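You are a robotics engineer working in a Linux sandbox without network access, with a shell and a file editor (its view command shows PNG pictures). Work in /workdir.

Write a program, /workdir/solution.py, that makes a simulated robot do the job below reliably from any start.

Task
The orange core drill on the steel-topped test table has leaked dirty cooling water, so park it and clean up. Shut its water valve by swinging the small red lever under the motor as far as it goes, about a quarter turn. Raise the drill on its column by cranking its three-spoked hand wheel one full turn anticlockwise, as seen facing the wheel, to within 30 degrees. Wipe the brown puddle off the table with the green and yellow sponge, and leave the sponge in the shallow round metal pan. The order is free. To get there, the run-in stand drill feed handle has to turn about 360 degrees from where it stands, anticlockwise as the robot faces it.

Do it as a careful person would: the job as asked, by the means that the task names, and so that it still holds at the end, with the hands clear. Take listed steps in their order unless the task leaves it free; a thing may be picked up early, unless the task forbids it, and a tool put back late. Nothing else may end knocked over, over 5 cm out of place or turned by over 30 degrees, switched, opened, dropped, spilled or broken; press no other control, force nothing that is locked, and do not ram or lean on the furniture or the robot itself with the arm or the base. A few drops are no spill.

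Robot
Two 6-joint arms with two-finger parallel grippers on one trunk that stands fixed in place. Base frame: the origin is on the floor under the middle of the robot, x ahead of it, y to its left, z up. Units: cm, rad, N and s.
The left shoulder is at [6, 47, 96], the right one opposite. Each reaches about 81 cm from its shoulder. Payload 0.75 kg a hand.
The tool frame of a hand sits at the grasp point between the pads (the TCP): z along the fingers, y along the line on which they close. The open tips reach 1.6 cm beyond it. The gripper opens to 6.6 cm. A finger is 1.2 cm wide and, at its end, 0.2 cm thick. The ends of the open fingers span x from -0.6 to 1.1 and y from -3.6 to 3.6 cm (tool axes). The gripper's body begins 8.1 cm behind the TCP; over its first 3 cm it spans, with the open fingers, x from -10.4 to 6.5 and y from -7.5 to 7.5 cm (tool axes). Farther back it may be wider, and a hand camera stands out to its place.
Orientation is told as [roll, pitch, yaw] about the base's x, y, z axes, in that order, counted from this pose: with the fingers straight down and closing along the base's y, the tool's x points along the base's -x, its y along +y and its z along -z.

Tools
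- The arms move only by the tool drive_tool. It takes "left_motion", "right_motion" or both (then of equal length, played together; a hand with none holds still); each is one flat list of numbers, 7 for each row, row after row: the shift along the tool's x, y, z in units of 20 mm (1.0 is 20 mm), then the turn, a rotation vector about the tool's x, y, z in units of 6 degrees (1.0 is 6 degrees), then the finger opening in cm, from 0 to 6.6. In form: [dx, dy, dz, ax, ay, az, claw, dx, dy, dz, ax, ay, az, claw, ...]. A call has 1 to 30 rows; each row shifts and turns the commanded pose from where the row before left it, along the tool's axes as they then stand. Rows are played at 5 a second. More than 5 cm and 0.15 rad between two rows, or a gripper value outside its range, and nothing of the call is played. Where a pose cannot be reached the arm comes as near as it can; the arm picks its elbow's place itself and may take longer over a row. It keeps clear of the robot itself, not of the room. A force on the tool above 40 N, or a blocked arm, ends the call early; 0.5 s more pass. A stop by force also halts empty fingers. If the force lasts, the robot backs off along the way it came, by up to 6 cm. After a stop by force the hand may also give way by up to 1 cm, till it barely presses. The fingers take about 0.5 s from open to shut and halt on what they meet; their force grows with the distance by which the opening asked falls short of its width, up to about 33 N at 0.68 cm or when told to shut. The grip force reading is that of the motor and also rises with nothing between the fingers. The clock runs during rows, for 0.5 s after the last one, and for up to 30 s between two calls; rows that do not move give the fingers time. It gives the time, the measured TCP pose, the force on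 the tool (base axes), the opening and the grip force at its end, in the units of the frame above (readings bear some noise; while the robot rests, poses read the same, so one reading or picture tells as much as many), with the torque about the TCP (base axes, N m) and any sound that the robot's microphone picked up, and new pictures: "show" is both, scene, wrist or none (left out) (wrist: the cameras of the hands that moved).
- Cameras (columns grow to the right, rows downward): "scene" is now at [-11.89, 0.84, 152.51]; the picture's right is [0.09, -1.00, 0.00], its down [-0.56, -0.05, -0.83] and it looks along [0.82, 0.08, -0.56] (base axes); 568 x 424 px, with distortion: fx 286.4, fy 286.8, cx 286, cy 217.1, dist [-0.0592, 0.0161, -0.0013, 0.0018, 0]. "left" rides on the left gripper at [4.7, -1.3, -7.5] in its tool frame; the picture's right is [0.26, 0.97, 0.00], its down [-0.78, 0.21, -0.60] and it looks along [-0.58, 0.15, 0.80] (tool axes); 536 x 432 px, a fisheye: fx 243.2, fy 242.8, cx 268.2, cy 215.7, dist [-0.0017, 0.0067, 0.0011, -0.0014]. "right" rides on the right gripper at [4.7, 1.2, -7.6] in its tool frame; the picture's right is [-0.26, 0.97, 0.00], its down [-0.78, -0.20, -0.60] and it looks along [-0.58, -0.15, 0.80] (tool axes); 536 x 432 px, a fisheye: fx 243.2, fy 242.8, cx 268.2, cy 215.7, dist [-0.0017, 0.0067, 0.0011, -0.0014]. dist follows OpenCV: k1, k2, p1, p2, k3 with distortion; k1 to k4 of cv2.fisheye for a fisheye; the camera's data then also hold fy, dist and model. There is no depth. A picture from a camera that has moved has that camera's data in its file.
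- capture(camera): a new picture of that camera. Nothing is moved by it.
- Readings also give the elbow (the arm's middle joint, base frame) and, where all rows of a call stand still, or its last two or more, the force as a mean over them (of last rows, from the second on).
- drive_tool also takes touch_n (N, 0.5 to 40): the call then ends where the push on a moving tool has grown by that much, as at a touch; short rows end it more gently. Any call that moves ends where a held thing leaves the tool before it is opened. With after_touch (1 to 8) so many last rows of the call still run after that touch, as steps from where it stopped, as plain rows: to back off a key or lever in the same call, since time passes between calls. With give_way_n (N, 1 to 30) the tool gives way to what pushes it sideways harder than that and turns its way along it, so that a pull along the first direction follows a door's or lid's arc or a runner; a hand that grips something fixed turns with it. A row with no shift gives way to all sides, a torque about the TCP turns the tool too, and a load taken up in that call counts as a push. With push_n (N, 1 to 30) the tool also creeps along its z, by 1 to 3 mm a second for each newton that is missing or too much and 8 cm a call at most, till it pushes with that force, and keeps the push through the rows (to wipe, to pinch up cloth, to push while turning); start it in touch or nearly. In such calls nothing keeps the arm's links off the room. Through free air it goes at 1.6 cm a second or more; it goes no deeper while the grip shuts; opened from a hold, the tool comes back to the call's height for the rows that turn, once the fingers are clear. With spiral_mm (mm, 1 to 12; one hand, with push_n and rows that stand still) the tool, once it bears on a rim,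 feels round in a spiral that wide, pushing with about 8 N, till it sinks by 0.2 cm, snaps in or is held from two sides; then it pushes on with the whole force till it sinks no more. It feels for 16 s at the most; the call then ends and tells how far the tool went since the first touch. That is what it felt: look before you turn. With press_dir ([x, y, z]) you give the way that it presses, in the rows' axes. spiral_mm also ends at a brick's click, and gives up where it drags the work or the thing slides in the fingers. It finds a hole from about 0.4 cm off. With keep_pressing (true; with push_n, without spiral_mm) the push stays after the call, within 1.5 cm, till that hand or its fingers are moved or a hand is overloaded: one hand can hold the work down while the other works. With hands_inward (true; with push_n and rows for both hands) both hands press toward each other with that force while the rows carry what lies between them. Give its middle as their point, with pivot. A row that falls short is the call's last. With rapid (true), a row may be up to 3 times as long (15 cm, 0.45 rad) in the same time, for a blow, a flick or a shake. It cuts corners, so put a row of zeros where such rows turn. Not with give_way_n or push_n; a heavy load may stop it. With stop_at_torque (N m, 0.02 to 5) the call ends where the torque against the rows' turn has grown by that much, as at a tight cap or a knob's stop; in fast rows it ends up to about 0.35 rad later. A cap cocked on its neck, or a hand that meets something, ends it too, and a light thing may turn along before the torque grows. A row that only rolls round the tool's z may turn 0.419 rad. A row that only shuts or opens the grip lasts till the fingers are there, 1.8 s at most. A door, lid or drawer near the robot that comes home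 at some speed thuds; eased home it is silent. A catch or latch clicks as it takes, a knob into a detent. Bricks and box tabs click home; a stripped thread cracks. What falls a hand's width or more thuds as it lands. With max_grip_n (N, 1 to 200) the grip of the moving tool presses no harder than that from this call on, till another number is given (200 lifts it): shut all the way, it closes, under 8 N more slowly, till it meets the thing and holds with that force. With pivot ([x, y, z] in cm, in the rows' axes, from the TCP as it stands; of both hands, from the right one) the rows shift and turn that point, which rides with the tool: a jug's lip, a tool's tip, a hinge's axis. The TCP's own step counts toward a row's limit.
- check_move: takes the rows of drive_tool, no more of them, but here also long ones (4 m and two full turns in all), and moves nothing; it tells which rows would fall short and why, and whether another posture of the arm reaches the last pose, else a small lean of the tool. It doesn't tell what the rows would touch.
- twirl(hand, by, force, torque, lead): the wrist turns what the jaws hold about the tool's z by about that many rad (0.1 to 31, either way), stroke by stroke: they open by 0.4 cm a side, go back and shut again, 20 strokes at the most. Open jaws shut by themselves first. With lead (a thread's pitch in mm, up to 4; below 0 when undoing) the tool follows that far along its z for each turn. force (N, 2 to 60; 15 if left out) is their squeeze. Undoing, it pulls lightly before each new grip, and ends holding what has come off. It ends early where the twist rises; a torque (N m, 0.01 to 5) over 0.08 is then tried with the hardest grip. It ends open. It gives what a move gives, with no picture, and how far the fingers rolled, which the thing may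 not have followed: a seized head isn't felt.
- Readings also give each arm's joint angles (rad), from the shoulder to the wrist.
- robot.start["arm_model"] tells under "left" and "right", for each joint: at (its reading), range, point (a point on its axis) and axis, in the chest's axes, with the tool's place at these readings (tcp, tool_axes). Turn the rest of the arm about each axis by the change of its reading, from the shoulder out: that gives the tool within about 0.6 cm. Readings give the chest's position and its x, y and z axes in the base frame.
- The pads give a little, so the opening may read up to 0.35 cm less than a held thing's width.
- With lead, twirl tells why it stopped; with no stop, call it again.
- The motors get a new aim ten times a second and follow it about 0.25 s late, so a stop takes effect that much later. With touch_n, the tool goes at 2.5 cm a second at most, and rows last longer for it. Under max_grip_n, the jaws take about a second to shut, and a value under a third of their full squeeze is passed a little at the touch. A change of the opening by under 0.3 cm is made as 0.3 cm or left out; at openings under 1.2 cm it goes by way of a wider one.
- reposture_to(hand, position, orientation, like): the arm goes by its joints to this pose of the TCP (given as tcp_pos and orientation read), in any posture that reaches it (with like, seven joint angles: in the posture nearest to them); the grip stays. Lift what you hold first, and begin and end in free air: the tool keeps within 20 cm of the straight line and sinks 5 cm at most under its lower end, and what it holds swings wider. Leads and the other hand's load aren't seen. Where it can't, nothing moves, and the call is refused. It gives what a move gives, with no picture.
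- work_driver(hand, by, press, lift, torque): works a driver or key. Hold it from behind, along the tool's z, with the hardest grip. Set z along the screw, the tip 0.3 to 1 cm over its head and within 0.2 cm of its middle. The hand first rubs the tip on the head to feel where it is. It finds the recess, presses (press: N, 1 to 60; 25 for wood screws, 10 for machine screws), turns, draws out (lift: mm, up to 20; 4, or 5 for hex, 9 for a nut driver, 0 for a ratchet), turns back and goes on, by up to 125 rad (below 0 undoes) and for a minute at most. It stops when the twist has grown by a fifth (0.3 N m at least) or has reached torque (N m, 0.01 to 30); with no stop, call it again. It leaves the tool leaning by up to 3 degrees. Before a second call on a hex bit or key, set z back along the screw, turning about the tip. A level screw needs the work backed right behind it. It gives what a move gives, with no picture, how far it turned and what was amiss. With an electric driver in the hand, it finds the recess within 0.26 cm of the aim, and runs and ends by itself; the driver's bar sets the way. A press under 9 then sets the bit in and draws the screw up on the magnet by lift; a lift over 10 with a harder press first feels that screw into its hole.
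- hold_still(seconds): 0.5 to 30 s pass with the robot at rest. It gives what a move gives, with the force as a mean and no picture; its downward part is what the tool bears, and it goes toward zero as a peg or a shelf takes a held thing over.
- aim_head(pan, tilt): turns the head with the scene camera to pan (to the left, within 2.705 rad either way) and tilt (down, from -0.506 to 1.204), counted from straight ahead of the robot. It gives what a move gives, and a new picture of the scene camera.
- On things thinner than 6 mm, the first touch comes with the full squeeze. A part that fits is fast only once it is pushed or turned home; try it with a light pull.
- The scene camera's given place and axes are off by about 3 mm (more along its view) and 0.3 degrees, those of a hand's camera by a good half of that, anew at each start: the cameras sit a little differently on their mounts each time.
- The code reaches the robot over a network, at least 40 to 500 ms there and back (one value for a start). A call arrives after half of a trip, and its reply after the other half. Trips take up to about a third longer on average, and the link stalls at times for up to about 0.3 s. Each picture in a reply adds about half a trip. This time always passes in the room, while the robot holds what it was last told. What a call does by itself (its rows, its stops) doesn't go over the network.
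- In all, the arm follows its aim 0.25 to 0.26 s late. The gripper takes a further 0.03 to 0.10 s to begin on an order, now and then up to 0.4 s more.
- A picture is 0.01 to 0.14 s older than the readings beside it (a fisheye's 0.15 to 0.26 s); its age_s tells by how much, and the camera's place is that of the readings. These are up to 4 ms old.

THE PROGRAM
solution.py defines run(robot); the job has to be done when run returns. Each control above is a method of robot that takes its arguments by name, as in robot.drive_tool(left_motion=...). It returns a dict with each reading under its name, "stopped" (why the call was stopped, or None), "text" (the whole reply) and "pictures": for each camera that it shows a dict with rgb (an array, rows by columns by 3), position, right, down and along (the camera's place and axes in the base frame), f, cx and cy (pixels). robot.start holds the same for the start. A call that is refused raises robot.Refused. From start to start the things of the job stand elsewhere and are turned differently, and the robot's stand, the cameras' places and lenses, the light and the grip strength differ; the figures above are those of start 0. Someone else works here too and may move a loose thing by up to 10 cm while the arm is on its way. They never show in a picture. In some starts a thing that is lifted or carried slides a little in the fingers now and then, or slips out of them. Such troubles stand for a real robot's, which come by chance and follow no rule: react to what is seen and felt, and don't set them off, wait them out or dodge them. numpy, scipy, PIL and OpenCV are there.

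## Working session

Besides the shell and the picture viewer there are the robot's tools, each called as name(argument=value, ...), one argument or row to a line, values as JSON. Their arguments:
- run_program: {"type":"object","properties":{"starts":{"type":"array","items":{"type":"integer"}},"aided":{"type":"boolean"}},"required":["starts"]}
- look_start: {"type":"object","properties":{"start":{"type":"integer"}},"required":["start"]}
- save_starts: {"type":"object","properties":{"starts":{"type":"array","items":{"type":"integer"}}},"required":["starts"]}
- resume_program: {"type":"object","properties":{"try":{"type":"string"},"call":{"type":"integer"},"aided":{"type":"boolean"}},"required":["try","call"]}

Start 0 reads:
clock: 0.0
left_tcp_pos: [30.02, 46.96, 115.8]
left_orientation: [0.0, 0.007, 0.001]
left_force: [0.3, 0.2, -0.3]
left_ft_torque: [0.01, -0.03, -0.02]
left_opening: 6.6
left_grip_force: 0.0
left_joint angles: [0.002, -0.337, 0.0, 1.587, 0.0, 1.901, 0.002]
left_elbow: [1.7, 46.99, 126.32]
right_tcp_pos: [30.06, -46.97, 115.84]
right_orientation: [0.002, 0.005, -0.004]
right_force: [0.0, 0.0, 0.1]
right_ft_torque: [0.02, -0.04, 0.01]
right_opening: 6.6
right_grip_force: 0.0
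right_joint angles: [0.0, -0.335, 0.0, 1.583, 0.002, 1.901, 0.002]
right_elbow: [1.7, -47.01, 126.31]
chest position: [0.01, 0.0, 96.0]
chest axes: [[1.0, 0.0, 0.0], [0.0, 1.0, 0.0], [0.0, 0.0, 1.0]]
head pan, tilt: [0.094, 0.597]
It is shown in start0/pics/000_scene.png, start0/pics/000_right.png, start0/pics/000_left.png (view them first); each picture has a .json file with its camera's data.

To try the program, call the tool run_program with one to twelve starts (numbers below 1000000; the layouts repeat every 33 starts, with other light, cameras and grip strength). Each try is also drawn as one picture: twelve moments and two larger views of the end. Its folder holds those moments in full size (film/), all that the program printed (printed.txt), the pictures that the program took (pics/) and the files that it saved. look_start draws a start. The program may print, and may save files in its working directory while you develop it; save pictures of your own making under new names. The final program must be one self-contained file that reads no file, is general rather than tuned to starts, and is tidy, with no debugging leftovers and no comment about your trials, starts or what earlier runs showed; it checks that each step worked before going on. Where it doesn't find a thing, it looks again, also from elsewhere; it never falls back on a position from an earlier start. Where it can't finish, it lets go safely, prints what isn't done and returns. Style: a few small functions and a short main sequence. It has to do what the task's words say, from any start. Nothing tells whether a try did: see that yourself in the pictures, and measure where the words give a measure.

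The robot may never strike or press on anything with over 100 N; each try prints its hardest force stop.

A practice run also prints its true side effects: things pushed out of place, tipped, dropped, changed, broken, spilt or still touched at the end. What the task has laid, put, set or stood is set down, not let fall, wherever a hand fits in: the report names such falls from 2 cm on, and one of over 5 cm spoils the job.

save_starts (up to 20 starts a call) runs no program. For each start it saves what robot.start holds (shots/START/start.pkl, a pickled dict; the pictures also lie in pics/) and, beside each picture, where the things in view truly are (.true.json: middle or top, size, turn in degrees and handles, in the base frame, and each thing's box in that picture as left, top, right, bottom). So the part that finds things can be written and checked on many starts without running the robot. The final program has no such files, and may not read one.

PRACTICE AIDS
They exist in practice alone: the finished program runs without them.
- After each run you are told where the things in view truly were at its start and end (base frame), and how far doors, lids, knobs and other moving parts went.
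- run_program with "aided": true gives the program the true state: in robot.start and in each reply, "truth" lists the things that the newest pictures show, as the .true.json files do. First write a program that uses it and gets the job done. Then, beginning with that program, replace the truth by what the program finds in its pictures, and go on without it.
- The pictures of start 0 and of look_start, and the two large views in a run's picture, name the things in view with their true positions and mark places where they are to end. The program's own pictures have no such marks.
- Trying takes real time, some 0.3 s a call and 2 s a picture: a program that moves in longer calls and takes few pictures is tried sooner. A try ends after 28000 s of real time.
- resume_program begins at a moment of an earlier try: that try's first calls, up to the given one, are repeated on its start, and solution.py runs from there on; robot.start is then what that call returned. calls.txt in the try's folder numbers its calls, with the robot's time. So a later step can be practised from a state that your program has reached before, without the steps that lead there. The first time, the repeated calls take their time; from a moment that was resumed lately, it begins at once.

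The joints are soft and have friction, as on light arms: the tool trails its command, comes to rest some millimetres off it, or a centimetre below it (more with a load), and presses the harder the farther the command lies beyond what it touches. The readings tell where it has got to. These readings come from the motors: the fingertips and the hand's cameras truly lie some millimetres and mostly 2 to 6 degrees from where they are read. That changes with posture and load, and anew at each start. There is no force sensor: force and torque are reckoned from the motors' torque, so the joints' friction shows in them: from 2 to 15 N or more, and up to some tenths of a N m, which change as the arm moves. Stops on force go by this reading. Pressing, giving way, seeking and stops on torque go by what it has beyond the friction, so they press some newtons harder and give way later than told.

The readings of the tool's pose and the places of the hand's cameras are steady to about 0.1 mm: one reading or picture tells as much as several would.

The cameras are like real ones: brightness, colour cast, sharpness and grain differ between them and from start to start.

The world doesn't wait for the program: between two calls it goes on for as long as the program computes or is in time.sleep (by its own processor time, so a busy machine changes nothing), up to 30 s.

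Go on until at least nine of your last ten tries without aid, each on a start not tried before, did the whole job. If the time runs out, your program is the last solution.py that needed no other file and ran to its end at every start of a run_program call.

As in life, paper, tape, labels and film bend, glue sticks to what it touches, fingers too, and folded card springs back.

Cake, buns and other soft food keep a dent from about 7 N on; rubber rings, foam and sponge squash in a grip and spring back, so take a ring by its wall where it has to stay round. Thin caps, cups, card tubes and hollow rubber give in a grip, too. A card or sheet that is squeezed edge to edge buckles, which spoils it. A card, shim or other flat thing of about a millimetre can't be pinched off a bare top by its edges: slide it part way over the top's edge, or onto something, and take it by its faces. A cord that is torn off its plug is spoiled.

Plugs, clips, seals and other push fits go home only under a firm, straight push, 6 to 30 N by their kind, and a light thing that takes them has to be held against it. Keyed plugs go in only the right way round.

```bash
cd /workdir; ls -laR . | head -50; for f in start0/pics/*.json; do echo $f; cat $f; echo; done; nproc; free -g; python3 -V
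```

```text
.:
total 16
drwxr-xr-x  4 agent agent 4096 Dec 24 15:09 .
drwxr-xr-x 22 root  root  4096 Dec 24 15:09 ..
drwxr-xr-x  2 agent agent 4096 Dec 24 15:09 pics
drwxr-xr-x  3 agent agent 4096 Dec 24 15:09 start0

./pics:
total 8
drwxr-xr-x 2 agent agent 4096 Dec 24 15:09 .
drwxr-xr-x 4 agent agent 4096 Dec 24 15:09 ..

./start0:
total 12
drwxr-xr-x 3 agent agent 4096 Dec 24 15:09 .
drwxr-xr-x 4 agent agent 4096 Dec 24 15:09 ..
drwxr-xr-x 2 agent agent 4096 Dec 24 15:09 pics

./start0/pics:
total 1028
drwxr-xr-x 2 agent agent   4096 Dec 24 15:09 .
drwxr-xr-x 3 agent agent   4096 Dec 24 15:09 ..
-rw-r--r-- 1 agent agent    271 Jan  1  1970 000_left.json
-rw-r--r-- 1 agent agent 289201 Jan  1  1970 000_left.png
-rw-r--r-- 1 agent agent    274 Jan  1  1970 000_right.json
-rw-r--r-- 1 agent agent 332231 Jan  1  1970 000_right.png
-rw-r--r-- 1 agent agent    274 Jan  1  1970 000_scene.json
-rw-r--r-- 1 agent agent 402614 Jan  1  1970 000_scene.png
start0/pics/000_left.json
{"position": [25.4, 45.67, 123.44], "right": [-0.2572, 0.9664, 0.0017], "down": [0.7796, 0.2064, 0.5913], "along": [0.571, 0.1535, -0.8065], "f": 243.2, "cx": 268.2, "cy": 215.7, "fy": 242.8, "dist": [-0.0017, 0.0067, 0.0011, -0.0014], "model": "fisheye", "age_s": 0.208}
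start0/pics/000_right.json
{"position": [25.35, -45.73, 123.43], "right": [0.259, 0.9659, -0.0004], "down": [0.7785, -0.2086, 0.5919], "along": [0.5717, -0.1536, -0.806], "f": 243.2, "cx": 268.2, "cy": 215.7, "fy": 242.8, "dist": [-0.0017, 0.0067, 0.0011, -0.0014], "model": "fisheye", "age_s": 0.185}
start0/pics/000_scene.json
{"position": [-11.89, 0.84, 152.51], "right": [0.0949, -0.9955, 0.0], "down": [-0.5596, -0.0533, -0.827], "along": [0.8233, 0.0785, -0.5621], "f": 286.4, "cx": 286.0, "cy": 217.1, "fy": 286.8, "dist": [-0.0592, 0.0161, -0.0013, 0.0018, 0], "model": "radial", "age_s": 0.047}
2
               total        used        free      shared  buff/cache   available
Mem:               3           0           3           0           0           3
Swap:              0           0           0
Python 3.13.15
```

View /workdir/start0/pics/000_scene.png

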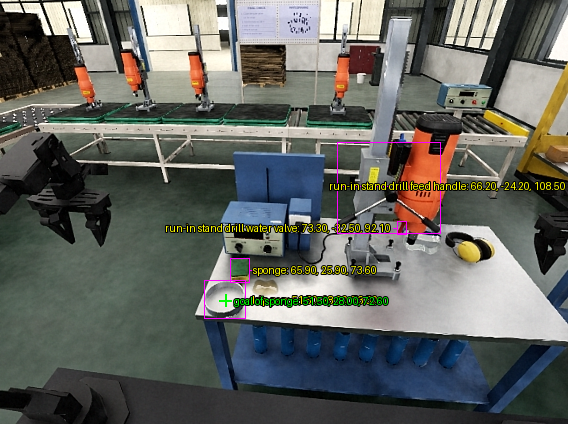

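View /workdir/start0/pics/000_right.png

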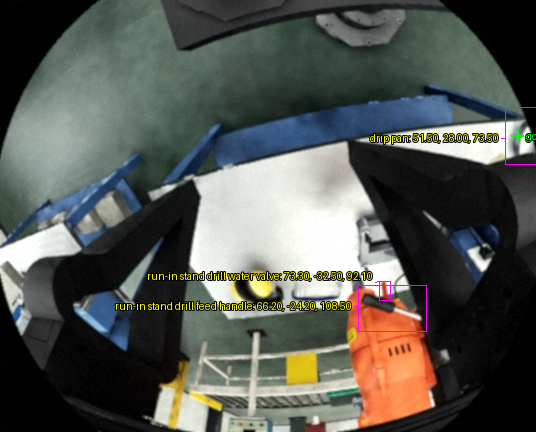

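View /workdir/start0/pics/000_left.png

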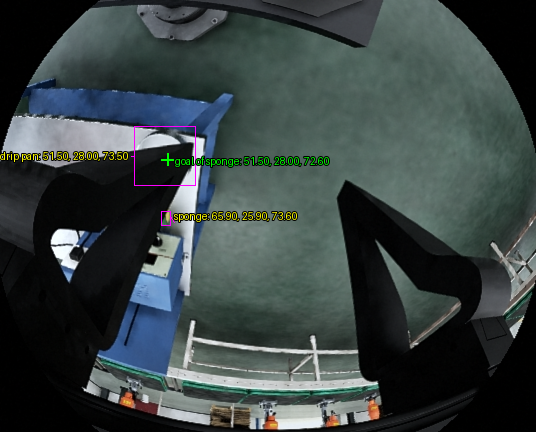

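save_starts(
  starts=[0,1,2,3,4,5,6,7,8,9,10,11,12,13,14,15,16,17,18,19],
)

```text
shots/0: start.pkl, pics/000_scene.true.json, pics/000_right.true.json, pics/000_left.true.json
shots/1: start.pkl, pics/000_scene.true.json, pics/000_right.true.json, pics/000_left.true.json
shots/2: start.pkl, pics/000_scene.true.json, pics/000_right.true.json, pics/000_left.true.json
shots/3: start.pkl, pics/000_scene.true.json, pics/000_right.true.json, pics/000_left.true.json
shots/4: start.pkl, pics/000_scene.true.json, pics/000_right.true.json, pics/000_left.true.json
shots/5: start.pkl, pics/000_scene.true.json, pics/000_right.true.json, pics/000_left.true.json
shots/6: start.pkl, pics/000_scene.true.json, pics/000_right.true.json, pics/000_left.true.json
shots/7: start.pkl, pics/000_scene.true.json, pics/000_right.true.json, pics/000_left.true.json
shots/8: start.pkl, pics/000_scene.true.json, pics/000_right.true.json, pics/000_left.true.json
shots/9: start.pkl, pics/000_scene.true.json, pics/000_right.true.json, pics/000_left.true.json
shots/10: start.pkl, pics/000_scene.true.json, pics/000_right.true.json, pics/000_left.true.json
shots/11: start.pkl, pics/000_scene.true.json, pics/000_right.true.json, pics/000_left.true.json
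shots/12: start.pkl, pics/000_scene.true.json, pics/000_right.true.json, pics/000_left.true.json
shots/13: start.pkl, pics/000_scene.true.json, pics/000_right.true.json, pics/000_left.true.json
shots/14: start.pkl, pics/000_scene.true.json, pics/000_right.true.json, pics/000_left.true.json
shots/15: start.pkl, pics/000_scene.true.json, pics/000_right.true.json, pics/000_left.true.json
shots/16: start.pkl, pics/000_scene.true.json, pics/000_right.true.json, pics/000_left.true.json
shots/17: start.pkl, pics/000_scene.true.json, pics/000_right.true.json, pics/000_left.true.json
shots/18: start.pkl, pics/000_scene.true.json, pics/000_right.true.json, pics/000_left.true.json
shots/19: start.pkl, pics/000_scene.true.json, pics/000_right.true.json, pics/000_left.true.json
```

look_start(
  start=1,
)

```text
clock: 0.0
left_tcp_pos: [30.06, 46.97, 115.8]
left_orientation: [0.001, 0.007, 0.002]
left_force: [-0.2, 0.3, -0.8]
left_ft_torque: [-0.01, 0.05, 0.0]
left_opening: 6.59
left_grip_force: 0.0
left_joint angles: [0.002, -0.337, 0.0, 1.585, -0.002, 1.899, 0.003]
left_elbow: [1.71, 47.0, 126.3]
right_tcp_pos: [30.03, -47.06, 115.83]
right_orientation: [-0.002, 0.005, 0.002]
right_force: [-0.1, 0.3, -0.6]
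right_ft_torque: [-0.01, -0.08, 0.0]
right_opening: 6.59
right_grip_force: 0.0
right_joint angles: [-0.002, -0.337, 0.0, 1.585, -0.002, 1.901, -0.003]
right_elbow: [1.69, -47.0, 126.29]
chest position: [0.02, -0.0, 96.0]
chest axes: [[1.0, 0.0, 0.0], [0.0, 1.0, 0.0], [0.0, 0.0, 1.0]]
head pan, tilt: [-0.042, 0.717]
pictures: runs/002_start1/pics/000_scene.png, runs/002_start1/pics/000_right.png, runs/002_start1/pics/000_left.png
```

save_starts(
  starts=[20,21,22,23,24,25,26,27,28,29,30,31,32],
)

```text
shots/20: start.pkl, pics/000_scene.true.json, pics/000_right.true.json, pics/000_left.true.json
shots/21: start.pkl, pics/000_scene.true.json, pics/000_right.true.json, pics/000_left.true.json
shots/22: start.pkl, pics/000_scene.true.json, pics/000_right.true.json, pics/000_left.true.json
shots/23: start.pkl, pics/000_scene.true.json, pics/000_right.true.json, pics/000_left.true.json
shots/24: start.pkl, pics/000_scene.true.json, pics/000_right.true.json, pics/000_left.true.json
shots/25: start.pkl, pics/000_scene.true.json, pics/000_right.true.json, pics/000_left.true.json
shots/26: start.pkl, pics/000_scene.true.json, pics/000_right.true.json, pics/000_left.true.json
shots/27: start.pkl, pics/000_scene.true.json, pics/000_right.true.json, pics/000_left.true.json
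shots/28: start.pkl, pics/000_scene.true.json, pics/000_right.true.json, pics/000_left.true.json
shots/29: start.pkl, pics/000_scene.true.json, pics/000_right.true.json, pics/000_left.true.json
shots/30: start.pkl, pics/000_scene.true.json, pics/000_right.true.json, pics/000_left.true.json
shots/31: start.pkl, pics/000_scene.true.json, pics/000_right.true.json, pics/000_left.true.json
shots/32: start.pkl, pics/000_scene.true.json, pics/000_right.true.json, pics/000_left.true.json
```

```bash
cd /workdir; ls -R shots/0; cat shots/0/pics/000_scene.true.json; echo; python3 -c "
import pickle,pprint
s=pickle.load(open('shots/0/start.pkl','rb'))
for k,v in s.items():
    if k=='pictures':
        for c,p in v.items(): print(c,{a:(b if a!='rgb' else b.shape) for a,b in p.items()})
    else: print(k, pprint.pformat(v,width=200))
"
```

```text
shots/0:
pics
start.pkl

shots/0/pics:
000_left.json
000_left.png
000_left.true.json
000_right.json
000_right.png
000_right.true.json
000_scene.json
000_scene.png
000_scene.true.json
{"time_s": 0.0, "things": [{"name": "run-in stand drill water valve", "centre": [73.3, -32.5, 92.1], "handles": [[73.3, -32.3, 90.8]], "moves": "turns", "axis": [-1.0, 0.0, 0.0], "pivot": [73.4, -33.0, 94.2], "now": 80.0, "shut_open": [0.0, 80.0], "box": [397, 221, 406, 234]}, {"name": "run-in stand drill feed handle", "centre": [66.2, -24.2, 108.5], "handles": [[63.2, -24.2, 123.5], [63.2, -37.2, 101.0], [63.2, -11.2, 101.0]], "moves": "turns", "axis": [1.0, 0.0, 0.0], "pivot": [75.0, -24.2, 108.5], "now": 0.1, "shut_open": [0.0, 360.0], "box": [337, 142, 440, 233]}, {"name": "sponge", "centre": [65.9, 25.9, 73.6], "corners": [[70.9, 23.9, 72.3], [69.7, 29.7, 72.3], [60.9, 27.9, 74.9], [62.1, 22.1, 72.3]], "top_z": 75.2, "box": [230, 258, 249, 282]}, {"name":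 "drip pan", "centre": [51.5, 28.0, 73.5], "size": [14.0, 14.0, 3.0], "yaw": -90.0, "tilt": 0, "foot_top_z": [72.0, 75.0], "box": [204, 280, 245, 318]}]}
stopped None
text ('clock: 0.0\n'
 'left_tcp_pos: [30.02, 46.96, 115.8]\n'
 'left_orientation: [0.0, 0.007, 0.001]\n'
 'left_force: [0.3, 0.2, -0.3]\n'
 'left_ft_torque: [0.01, -0.03, -0.02]\n'
 'left_opening: 6.6\n'
 'left_grip_force: 0.0\n'
 'left_joint angles: [0.002, -0.337, 0.0, 1.587, 0.0, 1.901, 0.002]\n'
 'left_elbow: [1.7, 46.99, 126.32]\n'
 'right_tcp_pos: [30.06, -46.97, 115.84]\n'
 'right_orientation: [0.002, 0.005, -0.004]\n'
 'right_force: [0.0, 0.0, 0.1]\n'
 'right_ft_torque: [0.02, -0.04, 0.01]\n'
 'right_opening: 6.6\n'
 'right_grip_force: 0.0\n'
 'right_joint angles: [0.0, -0.335, 0.0, 1.583, 0.002, 1.901, 0.002]\n'
 'right_elbow: [1.7, -47.01, 126.31]\n'
 'chest position: [0.01, 0.0, 96.0]\n'
 'chest axes: [[1.0, 0.0, 0.0], [0.0, 1.0, 0.0], [0.0, 0.0, 1.0]]\n'
 'head pan, tilt: [0.094, 0.597]')
clock 0.0
left_tcp_pos [30.02, 46.96, 115.8]
left_orientation [0.0, 0.007, 0.001]
left_force [0.3, 0.2, -0.3]
left_ft_torque [0.01, -0.03, -0.02]
left_opening 6.6
left_grip_force 0.0
left_joint angles [0.002, -0.337, 0.0, 1.587, 0.0, 1.901, 0.002]
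left_elbow [1.7, 46.99, 126.32]
right_tcp_pos [30.06, -46.97, 115.84]
right_orientation [0.002, 0.005, -0.004]
right_force [0.0, 0.0, 0.1]
right_ft_torque [0.02, -0.04, 0.01]
right_opening 6.6
right_grip_force 0.0
right_joint angles [0.0, -0.335, 0.0, 1.583, 0.002, 1.901, 0.002]
right_elbow [1.7, -47.01, 126.31]
chest position [0.01, 0.0, 96.0]
chest axes [[1.0, 0.0, 0.0], [0.0, 1.0, 0.0], [0.0, 0.0, 1.0]]
head pan, tilt [0.094, 0.597]
scene {'position': array([-11.89,   0.84, 152.51]), 'right': array([ 0.0949, -0.9955,  0.    ]), 'down': array([-0.5596, -0.0533, -0.827 ]), 'along': array([ 0.8233,  0.0785, -0.5621]), 'f': 286.4, 'cx': 286.0, 'cy': 217.1, 'fy': 286.8, 'dist': array([-0.0592,  0.0161, -0.0013,  0.0018,  0.    ]), 'model': 'radial', 'age_s': 0.047, 'rgb': (424, 568, 3)}
right {'position': array([ 25.35, -45.73, 123.43]), 'right': array([ 2.590e-01,  9.659e-01, -4.000e-04]), 'down': array([ 0.7785, -0.2086,  0.5919]), 'along': array([ 0.5717, -0.1536, -0.806 ]), 'f': 243.2, 'cx': 268.2, 'cy': 215.7, 'fy': 242.8, 'dist': array([-0.0017,  0.0067,  0.0011, -0.0014]), 'model': 'fisheye', 'age_s': 0.185, 'rgb': (432, 536, 3)}
left {'position': array([ 25.4 ,  45.67, 123.44]), 'right': array([-0.2572,  0.9664,  0.0017]), 'down': array([0.7796, 0.2064, 0.5913]), 'along': array([ 0.571 ,  0.1535, -0.8065]), 'f': 243.2, 'cx': 268.2, 'cy': 215.7, 'fy': 242.8, 'dist': array([-0.0017,  0.0067,  0.0011, -0.0014]), 'model': 'fisheye', 'age_s': 0.208, 'rgb': (432, 536, 3)}
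arm_model {'left': {'at': [0.00192, -0.3365, 0.0, 1.58563, -0.00017, 1.90049, 0.00262],
          'axis': [[0.0, 0.0, -1.0], [0.0019, 1.0, 0.0], [0.0, 0.0, 0.0], [0.0019, 1.0, 0.0], [-0.9487, 0.0018, -0.3162], [0.0019, 1.0, 0.0001], [0.008, -0.0001, 1.0]],
          'point': [[6.0, 47.0, -4.81], [6.0, 47.0, 0.0], [6.0, 47.0, 0.0], [1.71, 47.01, 30.28], [20.69, 46.97, 36.61], [30.18, 46.95, 39.77], [30.09, 46.95, 29.29]],
          'range': [[-3.05433, 3.05433], [-1.81514, 1.22173], [0.0, 0.0], [0.03491, 3.10669], [-3.05433, 3.05433], [-1.8326, 2.19911], [-3.05433, 3.05433]],
          'slides': [False, False, False, False, False, False, False],
          'tcp': [30.02, 46.96, 19.79],
          'tool_axes': [[-1.0, -0.0015, 0.0072], [-0.0015, 1.0, 0.0001], [-0.0072, 0.0001, -1.0]]},
 'right': {'at': [-0.0007, -0.33598, 0.0, 1.58371, 0.00157, 1.90049, 0.00175],
           'axis': [[0.0, 0.0, 1.0], [0.0007, 1.0, 0.0], [0.0, 0.0, 0.0], [0.0007, 1.0, 0.0], [0.9483, -0.0007, 0.3174], [0.0002, 1.0, 0.0015], [-0.0067, 0.0015, -1.0]],
           'point': [[6.0, -47.0, -4.8], [6.0, -47.0, 0.0], [6.0, -47.0, 0.0], [1.73, -47.0, 30.29], [20.7, -47.01, 36.63], [30.18, -47.02, 39.81], [30.11, -47.0, 29.33]],
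           'range': [[-3.05433, 3.05433], [-1.81514, 1.22173], [0.0, 0.0], [0.03491, 3.10669], [-3.05433, 3.05433], [-1.8326, 2.19911], [-3.05433, 3.05433]],
           'slides': [False, False, False, False, False, False, False],
           'tcp': [30.06, -46.99, 19.83],
           'tool_axes': [[-1.0, 0.0027, 0.0059], [0.0028, 1.0, 0.0015], [-0.0059, 0.0015, -1.0]]}}
```

```bash
cd /workdir; python3 -c "
import json,pickle
for i in range(33):
    t=json.load(open(f'shots/{i}/pics/000_scene.true.json'))['things']
    s=pickle.load(open(f'shots/{i}/start.pkl','rb'))
    print(i, s['head pan, tilt'], s['chest position'], s['left_tcp_pos'], s['pictures']['scene']['position'])
    for x in t:
        print('   ',x['name'][-12:],{k:v for k,v in x.items() if k not in('name','box','moves','shut_open','corners','size','tilt')})
"
python3 -c "
from PIL import Image
import numpy as np
for k in range(3):
    W=Image.new('RGB',(568*4,424*3))
    for j in range(11):
        i=k*11+j
        W.paste(Image.open(f'/workdir/shots/{i}/pics/000_scene.png'),((j%4)*568,(j//4)*424))
    W.save(f'/workdir/pics/m{k}.png')
"
```

```text
0 [0.094, 0.597] [0.01, 0.0, 96.0] [30.02, 46.96, 115.8] [-11.89   0.84 152.51]
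     water valve {'centre': [73.3, -32.5, 92.1], 'handles': [[73.3, -32.3, 90.8]], 'axis': [-1.0, 0.0, 0.0], 'pivot': [73.4, -33.0, 94.2], 'now': 80.0}
     feed handle {'centre': [66.2, -24.2, 108.5], 'handles': [[63.2, -24.2, 123.5], [63.2, -37.2, 101.0], [63.2, -11.2, 101.0]], 'axis': [1.0, 0.0, 0.0], 'pivot': [75.0, -24.2, 108.5], 'now': 0.1}
    sponge {'centre': [65.9, 25.9, 73.6], 'top_z': 75.2}
    drip pan {'centre': [51.5, 28.0, 73.5], 'yaw': -90.0, 'foot_top_z': [72.0, 75.0]}
1 [-0.042, 0.717] [0.02, -0.0, 96.0] [30.06, 46.97, 115.8] [-12.28  -0.35 151.48]
     water valve {'centre': [73.3, -32.5, 92.1], 'handles': [[73.3, -32.3, 90.8]], 'axis': [-1.0, 0.0, 0.0], 'pivot': [73.4, -33.0, 94.2], 'now': 80.0}
     feed handle {'centre': [66.2, -24.2, 108.5], 'handles': [[63.2, -24.2, 123.5], [63.2, -37.2, 101.0], [63.2, -11.2, 101.0]], 'axis': [1.0, 0.0, 0.0], 'pivot': [75.0, -24.2, 108.5], 'now': 0.1}
    sponge {'centre': [66.6, 28.3, 73.6], 'top_z': 75.2}
    drip pan {'centre': [51.5, 28.0, 73.5], 'yaw': -90.0, 'foot_top_z': [72.0, 75.0]}
2 [-0.061, 0.632] [-0.0, 0.0, 96.0] [30.01, 46.94, 115.81] [-11.98  -0.53 152.2 ]
     water valve {'centre': [73.3, -37.5, 92.1], 'handles': [[73.3, -37.3, 90.8]], 'axis': [-1.0, 0.0, 0.0], 'pivot': [73.4, -38.0, 94.2], 'now': 80.0}
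     feed handle {'centre': [66.2, -29.2, 108.5], 'handles': [[63.2, -29.2, 123.5], [63.2, -42.2, 101.0], [63.2, -16.2, 101.0]], 'axis': [1.0, 0.0, 0.0], 'pivot': [75.0, -29.2, 108.5], 'now': 0.1}
    sponge {'centre': [70.6, 23.8, 73.6], 'top_z': 75.2}
    drip pan {'centre': [51.5, 23.0, 73.5], 'yaw': -90.0, 'foot_top_z': [72.0, 75.0]}
3 [0.056, 0.773] [0.0, -0.0, 96.0] [30.05, 47.01, 115.81] [-12.52   0.46 151.  ]
     water valve {'centre': [73.3, -32.5, 92.1], 'handles': [[73.3, -32.3, 90.8]], 'axis': [-1.0, 0.0, 0.0], 'pivot': [73.4, -33.0, 94.2], 'now': 80.0}
     feed handle {'centre': [66.2, -24.2, 108.5], 'handles': [[63.2, -24.2, 123.5], [63.2, -37.2, 101.0], [63.2, -11.2, 101.0]], 'axis': [1.0, 0.0, 0.0], 'pivot': [75.0, -24.2, 108.5], 'now': 0.1}
    sponge {'centre': [67.8, 31.3, 73.6], 'top_z': 75.2}
    drip pan {'centre': [51.5, 28.0, 73.5], 'yaw': -90.0, 'foot_top_z': [72.0, 75.0]}
4 [0.058, 0.66] [0.0, 0.01, 96.0] [30.06, 47.04, 115.78] [-12.07   0.5  151.96]
     water valve {'centre': [73.3, -32.5, 92.1], 'handles': [[73.3, -32.3, 90.8]], 'axis': [-1.0, 0.0, 0.0], 'pivot': [73.4, -33.0, 94.2], 'now': 80.0}
     feed handle {'centre': [66.2, -24.2, 108.5], 'handles': [[63.2, -24.2, 123.5], [63.2, -37.2, 101.0], [63.2, -11.2, 101.0]], 'axis': [1.0, 0.0, 0.0], 'pivot': [75.0, -24.2, 108.5], 'now': 0.1}
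    sponge {'centre': [70.1, 21.2, 73.6], 'top_z': 75.2}
    drip pan {'centre': [51.5, 28.0, 73.5], 'yaw': -90.0, 'foot_top_z': [72.0, 75.0]}
5 [-0.026, 0.586] [0.01, 0.0, 96.01] [30.01, 47.03, 115.81] [-11.83  -0.23 152.6 ]
     water valve {'centre': [73.3, -32.5, 92.1], 'handles': [[73.3, -32.3, 90.8]], 'axis': [-1.0, 0.0, 0.0], 'pivot': [73.4, -33.0, 94.2], 'now': 80.0}
     feed handle {'centre': [66.2, -24.2, 108.5], 'handles': [[63.2, -24.2, 123.5], [63.2, -37.2, 101.0], [63.2, -11.2, 101.0]], 'axis': [1.0, 0.0, 0.0], 'pivot': [75.0, -24.2, 108.5], 'now': 0.1}
    sponge {'centre': [65.7, 28.7, 73.6], 'top_z': 75.2}
    drip pan {'centre': [51.5, 28.0, 73.5], 'yaw': -90.0, 'foot_top_z': [72.0, 75.0]}
6 [-0.679, 0.62] [-0.02, -0.01, 96.01] [30.05, 47.02, 115.75] [-13.87  -5.51 152.31]
     water valve {'centre': [25.3, -71.3, 92.1], 'handles': [[25.5, -71.1, 90.8]], 'axis': [-0.71, 0.71, 0.0], 'pivot': [25.0, -71.7, 94.2], 'now': 80.0}
     feed handle {'centre': [26.2, -60.4, 108.5], 'handles': [[24.0, -58.3, 123.5], [14.9, -67.4, 101.0], [33.2, -49.1, 101.0]], 'axis': [0.71, -0.71, 0.0], 'pivot': [32.4, -66.6, 108.5], 'now': 0.1}
    sponge {'centre': [61.3, -22.1, 73.6], 'top_z': 75.2}
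    drip pan {'centre': [52.7, -13.1, 73.5], 'yaw': -135.0, 'foot_top_z': [72.0, 75.0]}
    arriage lock {'centre': [40.0, -59.0, 109.0], 'handles': [[40.3, -58.7, 109.0]], 'axis': [-0.71, -0.71, 0.0], 'pivot': [39.6, -59.4, 109.0], 'now': 0.0}
    ill carriage {'centre': [27.4, -71.6, 110.5], 'axis': [0.0, 0.0, 1.0], 'now': -0.0}
    d drill plug {'centre': [55.7, -50.1, 86.0], 'yaw': -135.0, 'foot_top_z': [84.0, 88.0]}
    d drill cord {'centre': [46.6, -67.5, 84.8], 'top_z': 115.4}
    rill spindle {'centre': [22.6, -76.4, 88.0], 'axis': [0.0, 0.0, -1.0], 'pivot': [22.6, -76.4, 89.0], 'now': 0.0}
7 [0.009, 0.686] [-0.01, -0.01, 95.98] [30.09, 47.04, 115.77] [-1.2150e+01  8.0000e-02  1.5174e+02]
     water valve {'centre': [73.3, -32.5, 92.1], 'handles': [[73.3, -32.3, 90.8]], 'axis': [-1.0, 0.0, 0.0], 'pivot': [73.4, -33.0, 94.2], 'now': 80.0}
     feed handle {'centre': [66.2, -24.2, 108.5], 'handles': [[63.2, -24.2, 123.5], [63.2, -37.2, 101.0], [63.2, -11.2, 101.0]], 'axis': [1.0, 0.0, 0.0], 'pivot': [75.0, -24.2, 108.5], 'now': 0.1}
    sponge {'centre': [69.7, 30.9, 73.6], 'top_z': 75.2}
    drip pan {'centre': [55.3, 28.3, 73.5], 'yaw': 90.0, 'foot_top_z': [72.0, 75.0]}
8 [-0.11, 0.752] [-0.0, -0.0, 96.0] [30.01, 46.99, 115.8] [-12.48  -0.92 151.17]
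     water valve {'centre': [73.3, -32.5, 92.1], 'handles': [[73.3, -32.3, 90.8]], 'axis': [-1.0, 0.0, 0.0], 'pivot': [73.4, -33.0, 94.2], 'now': 80.0}
     feed handle {'centre': [66.2, -24.2, 108.5], 'handles': [[63.2, -24.2, 123.5], [63.2, -37.2, 101.0], [63.2, -11.2, 101.0]], 'axis': [1.0, 0.0, 0.0], 'pivot': [75.0, -24.2, 108.5], 'now': 0.1}
    sponge {'centre': [65.5, 25.1, 73.6], 'top_z': 75.2}
    drip pan {'centre': [51.0, 30.8, 73.5], 'yaw': 103.0, 'foot_top_z': [72.0, 75.0]}
9 [-0.059, 0.522] [-0.0, -0.01, 95.99] [30.03, 46.96, 115.79] [-11.67  -0.53 153.18]
     water valve {'centre': [73.3, -37.5, 92.1], 'handles': [[73.3, -37.3, 90.8]], 'axis': [-1.0, 0.0, 0.0], 'pivot': [73.4, -38.0, 94.2], 'now': 80.0}
     feed handle {'centre': [66.2, -29.2, 108.5], 'handles': [[63.2, -29.2, 123.5], [63.2, -42.2, 101.0], [63.2, -16.2, 101.0]], 'axis': [1.0, 0.0, 0.0], 'pivot': [75.0, -29.2, 108.5], 'now': 0.1}
    sponge {'centre': [71.5, 24.6, 73.6], 'top_z': 75.2}
    drip pan {'centre': [57.4, 23.4, 73.5], 'yaw': 178.0, 'foot_top_z': [72.0, 75.0]}
10 [0.103, 0.654] [-0.0, 0.02, 96.0] [30.06, 46.97, 115.81] [-12.08   0.88 152.  ]
     water valve {'centre': [73.3, -37.5, 92.1], 'handles': [[73.3, -37.3, 90.8]], 'axis': [-1.0, 0.0, 0.0], 'pivot': [73.4, -38.0, 94.2], 'now': 80.0}
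     feed handle {'centre': [66.2, -29.2, 108.5], 'handles': [[63.2, -29.2, 123.5], [63.2, -42.2, 101.0], [63.2, -16.2, 101.0]], 'axis': [1.0, 0.0, 0.0], 'pivot': [75.0, -29.2, 108.5], 'now': 0.1}
    sponge {'centre': [66.4, 26.2, 73.6], 'top_z': 75.2}
    drip pan {'centre': [51.8, 26.7, 73.5], 'yaw': -92.0, 'foot_top_z': [72.0, 75.0]}
11 [0.136, 0.705] [0.01, 0.0, 96.01] [29.99, 47.04, 115.83] [-12.3    1.14 151.58]
     water valve {'centre': [73.3, -32.5, 92.1], 'handles': [[73.3, -32.3, 90.8]], 'axis': [-1.0, 0.0, 0.0], 'pivot': [73.4, -33.0, 94.2], 'now': 80.0}
     feed handle {'centre': [66.2, -24.2, 108.5], 'handles': [[63.2, -24.2, 123.5], [63.2, -37.2, 101.0], [63.2, -11.2, 101.0]], 'axis': [1.0, 0.0, 0.0], 'pivot': [75.0, -24.2, 108.5], 'now': 0.1}
    sponge {'centre': [68.0, 34.2, 73.6], 'top_z': 75.2}
    drip pan {'centre': [51.9, 30.5, 73.5], 'yaw': -162.0, 'foot_top_z': [72.0, 75.0]}
12 [-0.01, 0.684] [0.03, -0.01, 96.01] [30.05, 47.07, 115.76] [-1.2140e+01 -9.0000e-02  1.5174e+02]
     water valve {'centre': [68.3, -32.5, 92.1], 'handles': [[68.3, -32.3, 90.8]], 'axis': [-1.0, 0.0, 0.0], 'pivot': [68.4, -33.0, 94.2], 'now': 80.0}
     feed handle {'centre': [61.2, -24.2, 108.5], 'handles': [[58.2, -24.2, 123.5], [58.2, -37.2, 101.0], [58.2, -11.2, 101.0]], 'axis': [1.0, 0.0, 0.0], 'pivot': [70.0, -24.2, 108.5], 'now': 0.1}
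    sponge {'centre': [61.5, 28.3, 73.6], 'top_z': 75.2}
    drip pan {'centre': [46.5, 28.0, 73.5], 'yaw': -90.0, 'foot_top_z': [72.0, 75.0]}
    ill carriage {'centre': [70.0, -31.3, 110.5], 'axis': [0.0, 0.0, 1.0], 'now': -0.0}
13 [-0.126, 0.766] [-0.01, -0.0, 96.01] [30.03, 47.01, 115.82] [-12.55  -1.03 151.06]
     water valve {'centre': [68.3, -32.5, 92.1], 'handles': [[68.3, -32.3, 90.8]], 'axis': [-1.0, 0.0, 0.0], 'pivot': [68.4, -33.0, 94.2], 'now': 80.0}
     feed handle {'centre': [61.2, -24.2, 108.5], 'handles': [[58.2, -24.2, 123.5], [58.2, -37.2, 101.0], [58.2, -11.2, 101.0]], 'axis': [1.0, 0.0, 0.0], 'pivot': [70.0, -24.2, 108.5], 'now': 0.1}
    sponge {'centre': [61.6, 28.7, 73.6], 'top_z': 75.2}
    drip pan {'centre': [46.5, 28.0, 73.5], 'yaw': -90.0, 'foot_top_z': [72.0, 75.0]}
    ill carriage {'centre': [70.0, -31.3, 110.5], 'axis': [0.0, 0.0, 1.0], 'now': -0.0}
14 [0.126, 0.635] [0.01, 0.0, 96.0] [30.01, 47.05, 115.85] [-12.04   1.09 152.16]
     water valve {'centre': [73.3, -32.5, 92.1], 'handles': [[73.3, -32.3, 90.8]], 'axis': [-1.0, 0.0, 0.0], 'pivot': [73.4, -33.0, 94.2], 'now': 80.0}
     feed handle {'centre': [66.2, -24.2, 108.5], 'handles': [[63.2, -24.2, 123.5], [63.2, -37.2, 101.0], [63.2, -11.2, 101.0]], 'axis': [1.0, 0.0, 0.0], 'pivot': [75.0, -24.2, 108.5], 'now': 0.1}
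    sponge {'centre': [68.0, 30.3, 73.6], 'top_z': 75.2}
    drip pan {'centre': [51.5, 28.0, 73.5], 'yaw': -90.0, 'foot_top_z': [72.0, 75.0]}
15 [-0.154, 0.539] [-0.0, -0.0, 95.98] [30.06, 47.0, 115.76] [-11.8   -1.37 153.02]
     water valve {'centre': [73.3, -32.5, 92.1], 'handles': [[73.3, -32.3, 90.8]], 'axis': [-1.0, 0.0, 0.0], 'pivot': [73.4, -33.0, 94.2], 'now': 80.0}
     feed handle {'centre': [66.2, -24.2, 108.5], 'handles': [[63.2, -24.2, 123.5], [63.2, -37.2, 101.0], [63.2, -11.2, 101.0]], 'axis': [1.0, 0.0, 0.0], 'pivot': [75.0, -24.2, 108.5], 'now': 0.1}
    sponge {'centre': [70.3, 30.6, 73.6], 'top_z': 75.2}
    drip pan {'centre': [51.5, 28.0, 73.5], 'yaw': -90.0, 'foot_top_z': [72.0, 75.0]}
16 [-0.016, 0.63] [0.02, -0.0, 96.0] [30.08, 46.96, 115.83] [-1.1950e+01 -1.3000e-01  1.5222e+02]
     water valve {'centre': [73.3, -32.5, 92.1], 'handles': [[73.3, -32.3, 90.8]], 'axis': [-1.0, 0.0, 0.0], 'pivot': [73.4, -33.0, 94.2], 'now': 80.0}
     feed handle {'centre': [66.2, -24.2, 108.5], 'handles': [[63.2, -24.2, 123.5], [63.2, -37.2, 101.0], [63.2, -11.2, 101.0]], 'axis': [1.0, 0.0, 0.0], 'pivot': [75.0, -24.2, 108.5], 'now': 0.1}
    sponge {'centre': [67.8, 29.6, 73.6], 'top_z': 75.2}
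    drip pan {'centre': [51.5, 28.0, 73.5], 'yaw': -90.0, 'foot_top_z': [72.0, 75.0]}
17 [0.068, 0.679] [-0.02, 0.01, 96.0] [30.02, 47.06, 115.8] [-12.15   0.58 151.8 ]
     water valve {'centre': [73.3, -32.5, 92.1], 'handles': [[73.3, -32.3, 90.8]], 'axis': [-1.0, 0.0, 0.0], 'pivot': [73.4, -33.0, 94.2], 'now': 80.0}
     feed handle {'centre': [66.2, -24.2, 108.5], 'handles': [[63.2, -24.2, 123.5], [63.2, -37.2, 101.0], [63.2, -11.2, 101.0]], 'axis': [1.0, 0.0, 0.0], 'pivot': [75.0, -24.2, 108.5], 'now': 0.1}
    sponge {'centre': [65.2, 29.7, 73.6], 'top_z': 75.2}
    drip pan {'centre': [51.5, 28.0, 73.5], 'yaw': -90.0, 'foot_top_z': [72.0, 75.0]}
18 [0.012, 0.642] [0.01, -0.01, 96.0] [30.03, 46.97, 115.8] [-1.200e+01  1.000e-01  1.521e+02]
     water valve {'centre': [73.3, -27.5, 92.1], 'handles': [[73.3, -27.3, 90.8]], 'axis': [-1.0, 0.0, 0.0], 'pivot': [73.4, -28.0, 94.2], 'now': 80.0}
     feed handle {'centre': [66.2, -19.2, 108.5], 'handles': [[63.2, -19.2, 123.5], [63.2, -32.2, 101.0], [63.2, -6.2, 101.0]], 'axis': [1.0, 0.0, 0.0], 'pivot': [75.0, -19.2, 108.5], 'now': 0.1}
    sponge {'centre': [65.9, 36.6, 73.6], 'top_z': 75.2}
    drip pan {'centre': [51.5, 33.0, 73.5], 'yaw': -90.0, 'foot_top_z': [72.0, 75.0]}
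19 [-0.068, 0.553] [-0.01, -0.01, 96.01] [30.06, 47.05, 115.8] [-11.75  -0.61 152.89]
     water valve {'centre': [73.3, -27.5, 92.1], 'handles': [[73.3, -27.3, 90.8]], 'axis': [-1.0, 0.0, 0.0], 'pivot': [73.4, -28.0, 94.2], 'now': 80.0}
     feed handle {'centre': [66.2, -19.2, 108.5], 'handles': [[63.2, -19.2, 123.5], [63.2, -32.2, 101.0], [63.2, -6.2, 101.0]], 'axis': [1.0, 0.0, 0.0], 'pivot': [75.0, -19.2, 108.5], 'now': 0.1}
    sponge {'centre': [67.6, 35.1, 73.6], 'top_z': 75.2}
    drip pan {'centre': [51.8, 36.0, 73.5], 'yaw': -14.0, 'foot_top_z': [72.0, 75.0]}
20 [0.101, 0.614] [0.01, 0.0, 96.01] [30.05, 47.01, 115.86] [-11.95   0.89 152.35]
     water valve {'centre': [78.3, -32.5, 92.1], 'handles': [[78.3, -32.3, 90.8]], 'axis': [-1.0, 0.0, 0.0], 'pivot': [78.4, -33.0, 94.2], 'now': 80.0}
     feed handle {'centre': [71.2, -24.2, 108.5], 'handles': [[68.2, -24.2, 123.5], [68.2, -37.2, 101.0], [68.2, -11.2, 101.0]], 'axis': [1.0, 0.0, 0.0], 'pivot': [80.0, -24.2, 108.5], 'now': 0.1}
    sponge {'centre': [73.8, 27.7, 73.6], 'top_z': 75.2}
    drip pan {'centre': [56.5, 28.0, 73.5], 'yaw': -90.0, 'foot_top_z': [72.0, 75.0]}
21 [-0.155, 0.737] [-0.0, 0.01, 95.98] [30.02, 47.02, 115.84] [-12.45  -1.29 151.31]
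     water valve {'centre': [73.3, -32.5, 92.1], 'handles': [[73.3, -32.3, 90.8]], 'axis': [-1.0, 0.0, 0.0], 'pivot': [73.4, -33.0, 94.2], 'now': 80.0}
     feed handle {'centre': [66.2, -24.2, 108.5], 'handles': [[63.2, -24.2, 123.5], [63.2, -37.2, 101.0], [63.2, -11.2, 101.0]], 'axis': [1.0, 0.0, 0.0], 'pivot': [75.0, -24.2, 108.5], 'now': 0.1}
    sponge {'centre': [70.4, 31.7, 73.6], 'top_z': 75.2}
    drip pan {'centre': [54.2, 31.2, 73.5], 'yaw': -101.0, 'foot_top_z': [72.0, 75.0]}
22 [0.065, 0.681] [-0.02, -0.0, 96.0] [30.04, 47.07, 115.83] [-12.15   0.56 151.78]
     water valve {'centre': [73.3, -32.5, 92.1], 'handles': [[73.3, -32.3, 90.8]], 'axis': [-1.0, 0.0, 0.0], 'pivot': [73.4, -33.0, 94.2], 'now': 80.0}
     feed handle {'centre': [66.2, -24.2, 108.5], 'handles': [[63.2, -24.2, 123.5], [63.2, -37.2, 101.0], [63.2, -11.2, 101.0]], 'axis': [1.0, 0.0, 0.0], 'pivot': [75.0, -24.2, 108.5], 'now': 0.1}
    sponge {'centre': [69.8, 28.9, 73.6], 'top_z': 75.2}
    drip pan {'centre': [51.5, 28.0, 73.5], 'yaw': -90.0, 'foot_top_z': [72.0, 75.0]}
23 [0.065, 0.639] [-0.02, 0.0, 96.02] [30.03, 47.03, 115.8] [-12.     0.55 152.14]
     water valve {'centre': [73.3, -27.5, 92.1], 'handles': [[73.3, -27.3, 90.8]], 'axis': [-1.0, 0.0, 0.0], 'pivot': [73.4, -28.0, 94.2], 'now': 80.0}
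     feed handle {'centre': [66.2, -19.2, 108.5], 'handles': [[63.2, -19.2, 123.5], [63.2, -32.2, 101.0], [63.2, -6.2, 101.0]], 'axis': [1.0, 0.0, 0.0], 'pivot': [75.0, -19.2, 108.5], 'now': 0.1}
    sponge {'centre': [65.2, 32.2, 73.6], 'top_z': 75.2}
    drip pan {'centre': [51.5, 33.0, 73.5], 'yaw': -90.0, 'foot_top_z': [72.0, 75.0]}
24 [0.117, 0.632] [0.01, -0.01, 95.99] [30.03, 46.98, 115.79] [-12.03   1.01 152.2 ]
     water valve {'centre': [73.3, -32.5, 92.1], 'handles': [[73.3, -32.3, 90.8]], 'axis': [-1.0, 0.0, 0.0], 'pivot': [73.4, -33.0, 94.2], 'now': 80.0}
     feed handle {'centre': [66.2, -24.2, 108.5], 'handles': [[63.2, -24.2, 123.5], [63.2, -37.2, 101.0], [63.2, -11.2, 101.0]], 'axis': [1.0, 0.0, 0.0], 'pivot': [75.0, -24.2, 108.5], 'now': 0.1}
    sponge {'centre': [69.6, 29.0, 73.6], 'top_z': 75.2}
    drip pan {'centre': [53.2, 30.1, 73.5], 'yaw': -73.0, 'foot_top_z': [72.0, 75.0]}
25 [0.209, 0.658] [0.02, -0.01, 95.99] [30.06, 46.99, 115.77] [-12.24   1.8  151.97]
     water valve {'centre': [73.3, -32.5, 92.1], 'handles': [[73.3, -32.3, 90.8]], 'axis': [-1.0, 0.0, 0.0], 'pivot': [73.4, -33.0, 94.2], 'now': 80.0}
     feed handle {'centre': [66.2, -24.2, 108.5], 'handles': [[63.2, -24.2, 123.5], [63.2, -37.2, 101.0], [63.2, -11.2, 101.0]], 'axis': [1.0, 0.0, 0.0], 'pivot': [75.0, -24.2, 108.5], 'now': 0.1}
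    sponge {'centre': [67.9, 25.9, 73.6], 'top_z': 75.2}
    drip pan {'centre': [53.3, 31.6, 73.5], 'yaw': -5.0, 'foot_top_z': [72.0, 75.0]}
26 [0.014, 0.637] [-0.03, -0.0, 96.0] [30.04, 47.05, 115.76] [-1.1970e+01  1.2000e-01  1.5216e+02]
     water valve {'centre': [73.3, -32.5, 92.1], 'handles': [[73.3, -32.3, 90.8]], 'axis': [-1.0, 0.0, 0.0], 'pivot': [73.4, -33.0, 94.2], 'now': 80.0}
     feed handle {'centre': [66.2, -24.2, 108.5], 'handles': [[63.2, -24.2, 123.5], [63.2, -37.2, 101.0], [63.2, -11.2, 101.0]], 'axis': [1.0, 0.0, 0.0], 'pivot': [75.0, -24.2, 108.5], 'now': 0.1}
    sponge {'centre': [68.5, 31.3, 73.6], 'top_z': 75.2}
    drip pan {'centre': [51.5, 28.0, 73.5], 'yaw': -90.0, 'foot_top_z': [72.0, 75.0]}
27 [-0.08, 0.623] [-0.0, 0.0, 96.0] [30.03, 47.03, 115.86] [-11.96  -0.71 152.28]
     water valve {'centre': [73.3, -32.5, 92.1], 'handles': [[73.3, -32.3, 90.8]], 'axis': [-1.0, 0.0, 0.0], 'pivot': [73.4, -33.0, 94.2], 'now': 80.0}
     feed handle {'centre': [66.2, -24.2, 108.5], 'handles': [[63.2, -24.2, 123.5], [63.2, -37.2, 101.0], [63.2, -11.2, 101.0]], 'axis': [1.0, 0.0, 0.0], 'pivot': [75.0, -24.2, 108.5], 'now': 0.1}
    sponge {'centre': [65.5, 32.5, 73.6], 'top_z': 75.2}
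    drip pan {'centre': [51.5, 28.0, 73.5], 'yaw': -90.0, 'foot_top_z': [72.0, 75.0]}
28 [0.553, 0.703] [0.01, 0.02, 95.99] [30.04, 46.98, 115.8] [-13.48   4.45 151.59]
     water valve {'centre': [74.9, 35.9, 92.1], 'handles': [[74.7, 36.1, 90.8]], 'axis': [-0.71, -0.71, 0.0], 'pivot': [75.2, 35.6, 94.2], 'now': 80.0}
     feed handle {'centre': [63.9, 36.8, 108.5], 'handles': [[61.8, 34.6, 123.5], [71.0, 25.5, 101.0], [52.6, 43.8, 101.0]], 'axis': [0.71, 0.71, 0.0], 'pivot': [70.1, 43.0, 108.5], 'now': 0.1}
    sponge {'centre': [24.1, 76.2, 73.6], 'top_z': 75.2}
    drip pan {'centre': [16.6, 63.3, 73.5], 'yaw': -45.0, 'foot_top_z': [72.0, 75.0]}
    arriage lock {'centre': [62.5, 50.6, 109.0], 'handles': [[62.2, 50.9, 109.0]], 'axis': [0.71, -0.71, 0.0], 'pivot': [62.9, 50.2, 109.0], 'now': 0.0}
    d drill plug {'centre': [53.6, 66.3, 86.0], 'yaw': -45.0, 'foot_top_z': [84.0, 88.0]}
    drill switch {'centre': [71.7, 41.8, 123.3], 'handles': [[72.1, 42.1, 124.4]], 'axis': [0.71, -0.71, 0.0], 'pivot': [71.6, 41.6, 122.7], 'now': -25.0}
29 [0.061, 0.621] [0.0, 0.03, 95.99] [30.03, 47.06, 115.82] [-11.94   0.53 152.3 ]
     water valve {'centre': [73.3, -27.5, 92.1], 'handles': [[73.3, -27.3, 90.8]], 'axis': [-1.0, 0.0, 0.0], 'pivot': [73.4, -28.0, 94.2], 'now': 80.0}
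     feed handle {'centre': [66.2, -19.2, 108.5], 'handles': [[63.2, -19.2, 123.5], [63.2, -32.2, 101.0], [63.2, -6.2, 101.0]], 'axis': [1.0, 0.0, 0.0], 'pivot': [75.0, -19.2, 108.5], 'now': 0.1}
    sponge {'centre': [66.3, 31.8, 73.6], 'top_z': 75.2}
    drip pan {'centre': [51.5, 33.0, 73.5], 'yaw': -90.0, 'foot_top_z': [72.0, 75.0]}
30 [0.01, 0.499] [-0.01, -0.02, 96.01] [30.07, 46.98, 115.79] [-1.160e+01  9.000e-02  1.534e+02]
     water valve {'centre': [78.3, -32.5, 92.1], 'handles': [[78.3, -32.3, 90.8]], 'axis': [-1.0, 0.0, 0.0], 'pivot': [78.4, -33.0, 94.2], 'now': 80.0}
     feed handle {'centre': [71.2, -24.2, 108.5], 'handles': [[68.2, -24.2, 123.5], [68.2, -37.2, 101.0], [68.2, -11.2, 101.0]], 'axis': [1.0, 0.0, 0.0], 'pivot': [80.0, -24.2, 108.5], 'now': 0.1}
    sponge {'centre': [73.2, 25.8, 73.6], 'top_z': 75.2}
    drip pan {'centre': [57.3, 31.6, 73.5], 'yaw': 90.0, 'foot_top_z': [72.0, 75.0]}
31 [0.009, 0.606] [0.0, -0.01, 95.98] [30.07, 46.97, 115.83] [-1.1880e+01  7.0000e-02  1.5242e+02]
     water valve {'centre': [73.3, -32.5, 92.1], 'handles': [[73.3, -32.3, 90.8]], 'axis': [-1.0, 0.0, 0.0], 'pivot': [73.4, -33.0, 94.2], 'now': 80.0}
     feed handle {'centre': [66.2, -24.2, 108.5], 'handles': [[63.2, -24.2, 123.5], [63.2, -37.2, 101.0], [63.2, -11.2, 101.0]], 'axis': [1.0, 0.0, 0.0], 'pivot': [75.0, -24.2, 108.5], 'now': 0.1}
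    sponge {'centre': [66.2, 31.5, 73.6], 'top_z': 75.2}
    drip pan {'centre': [51.5, 29.6, 73.5], 'yaw': -99.0, 'foot_top_z': [72.0, 75.0]}
32 [-0.159, 0.67] [0.0, -0.0, 96.0] [30.05, 47.04, 115.81] [-12.2   -1.37 151.86]
     water valve {'centre': [68.3, -32.5, 92.1], 'handles': [[68.3, -32.3, 90.8]], 'axis': [-1.0, 0.0, 0.0], 'pivot': [68.4, -33.0, 94.2], 'now': 80.0}
     feed handle {'centre': [61.2, -24.2, 108.5], 'handles': [[58.2, -24.2, 123.5], [58.2, -37.2, 101.0], [58.2, -11.2, 101.0]], 'axis': [1.0, 0.0, 0.0], 'pivot': [70.0, -24.2, 108.5], 'now': 0.1}
    sponge {'centre': [62.8, 27.4, 73.6], 'top_z': 75.2}
    drip pan {'centre': [46.5, 28.0, 73.5], 'yaw': -90.0, 'foot_top_z': [72.0, 75.0]}
    ill carriage {'centre': [70.0, -31.3, 110.5], 'axis': [0.0, 0.0, 1.0], 'now': -0.0}
```

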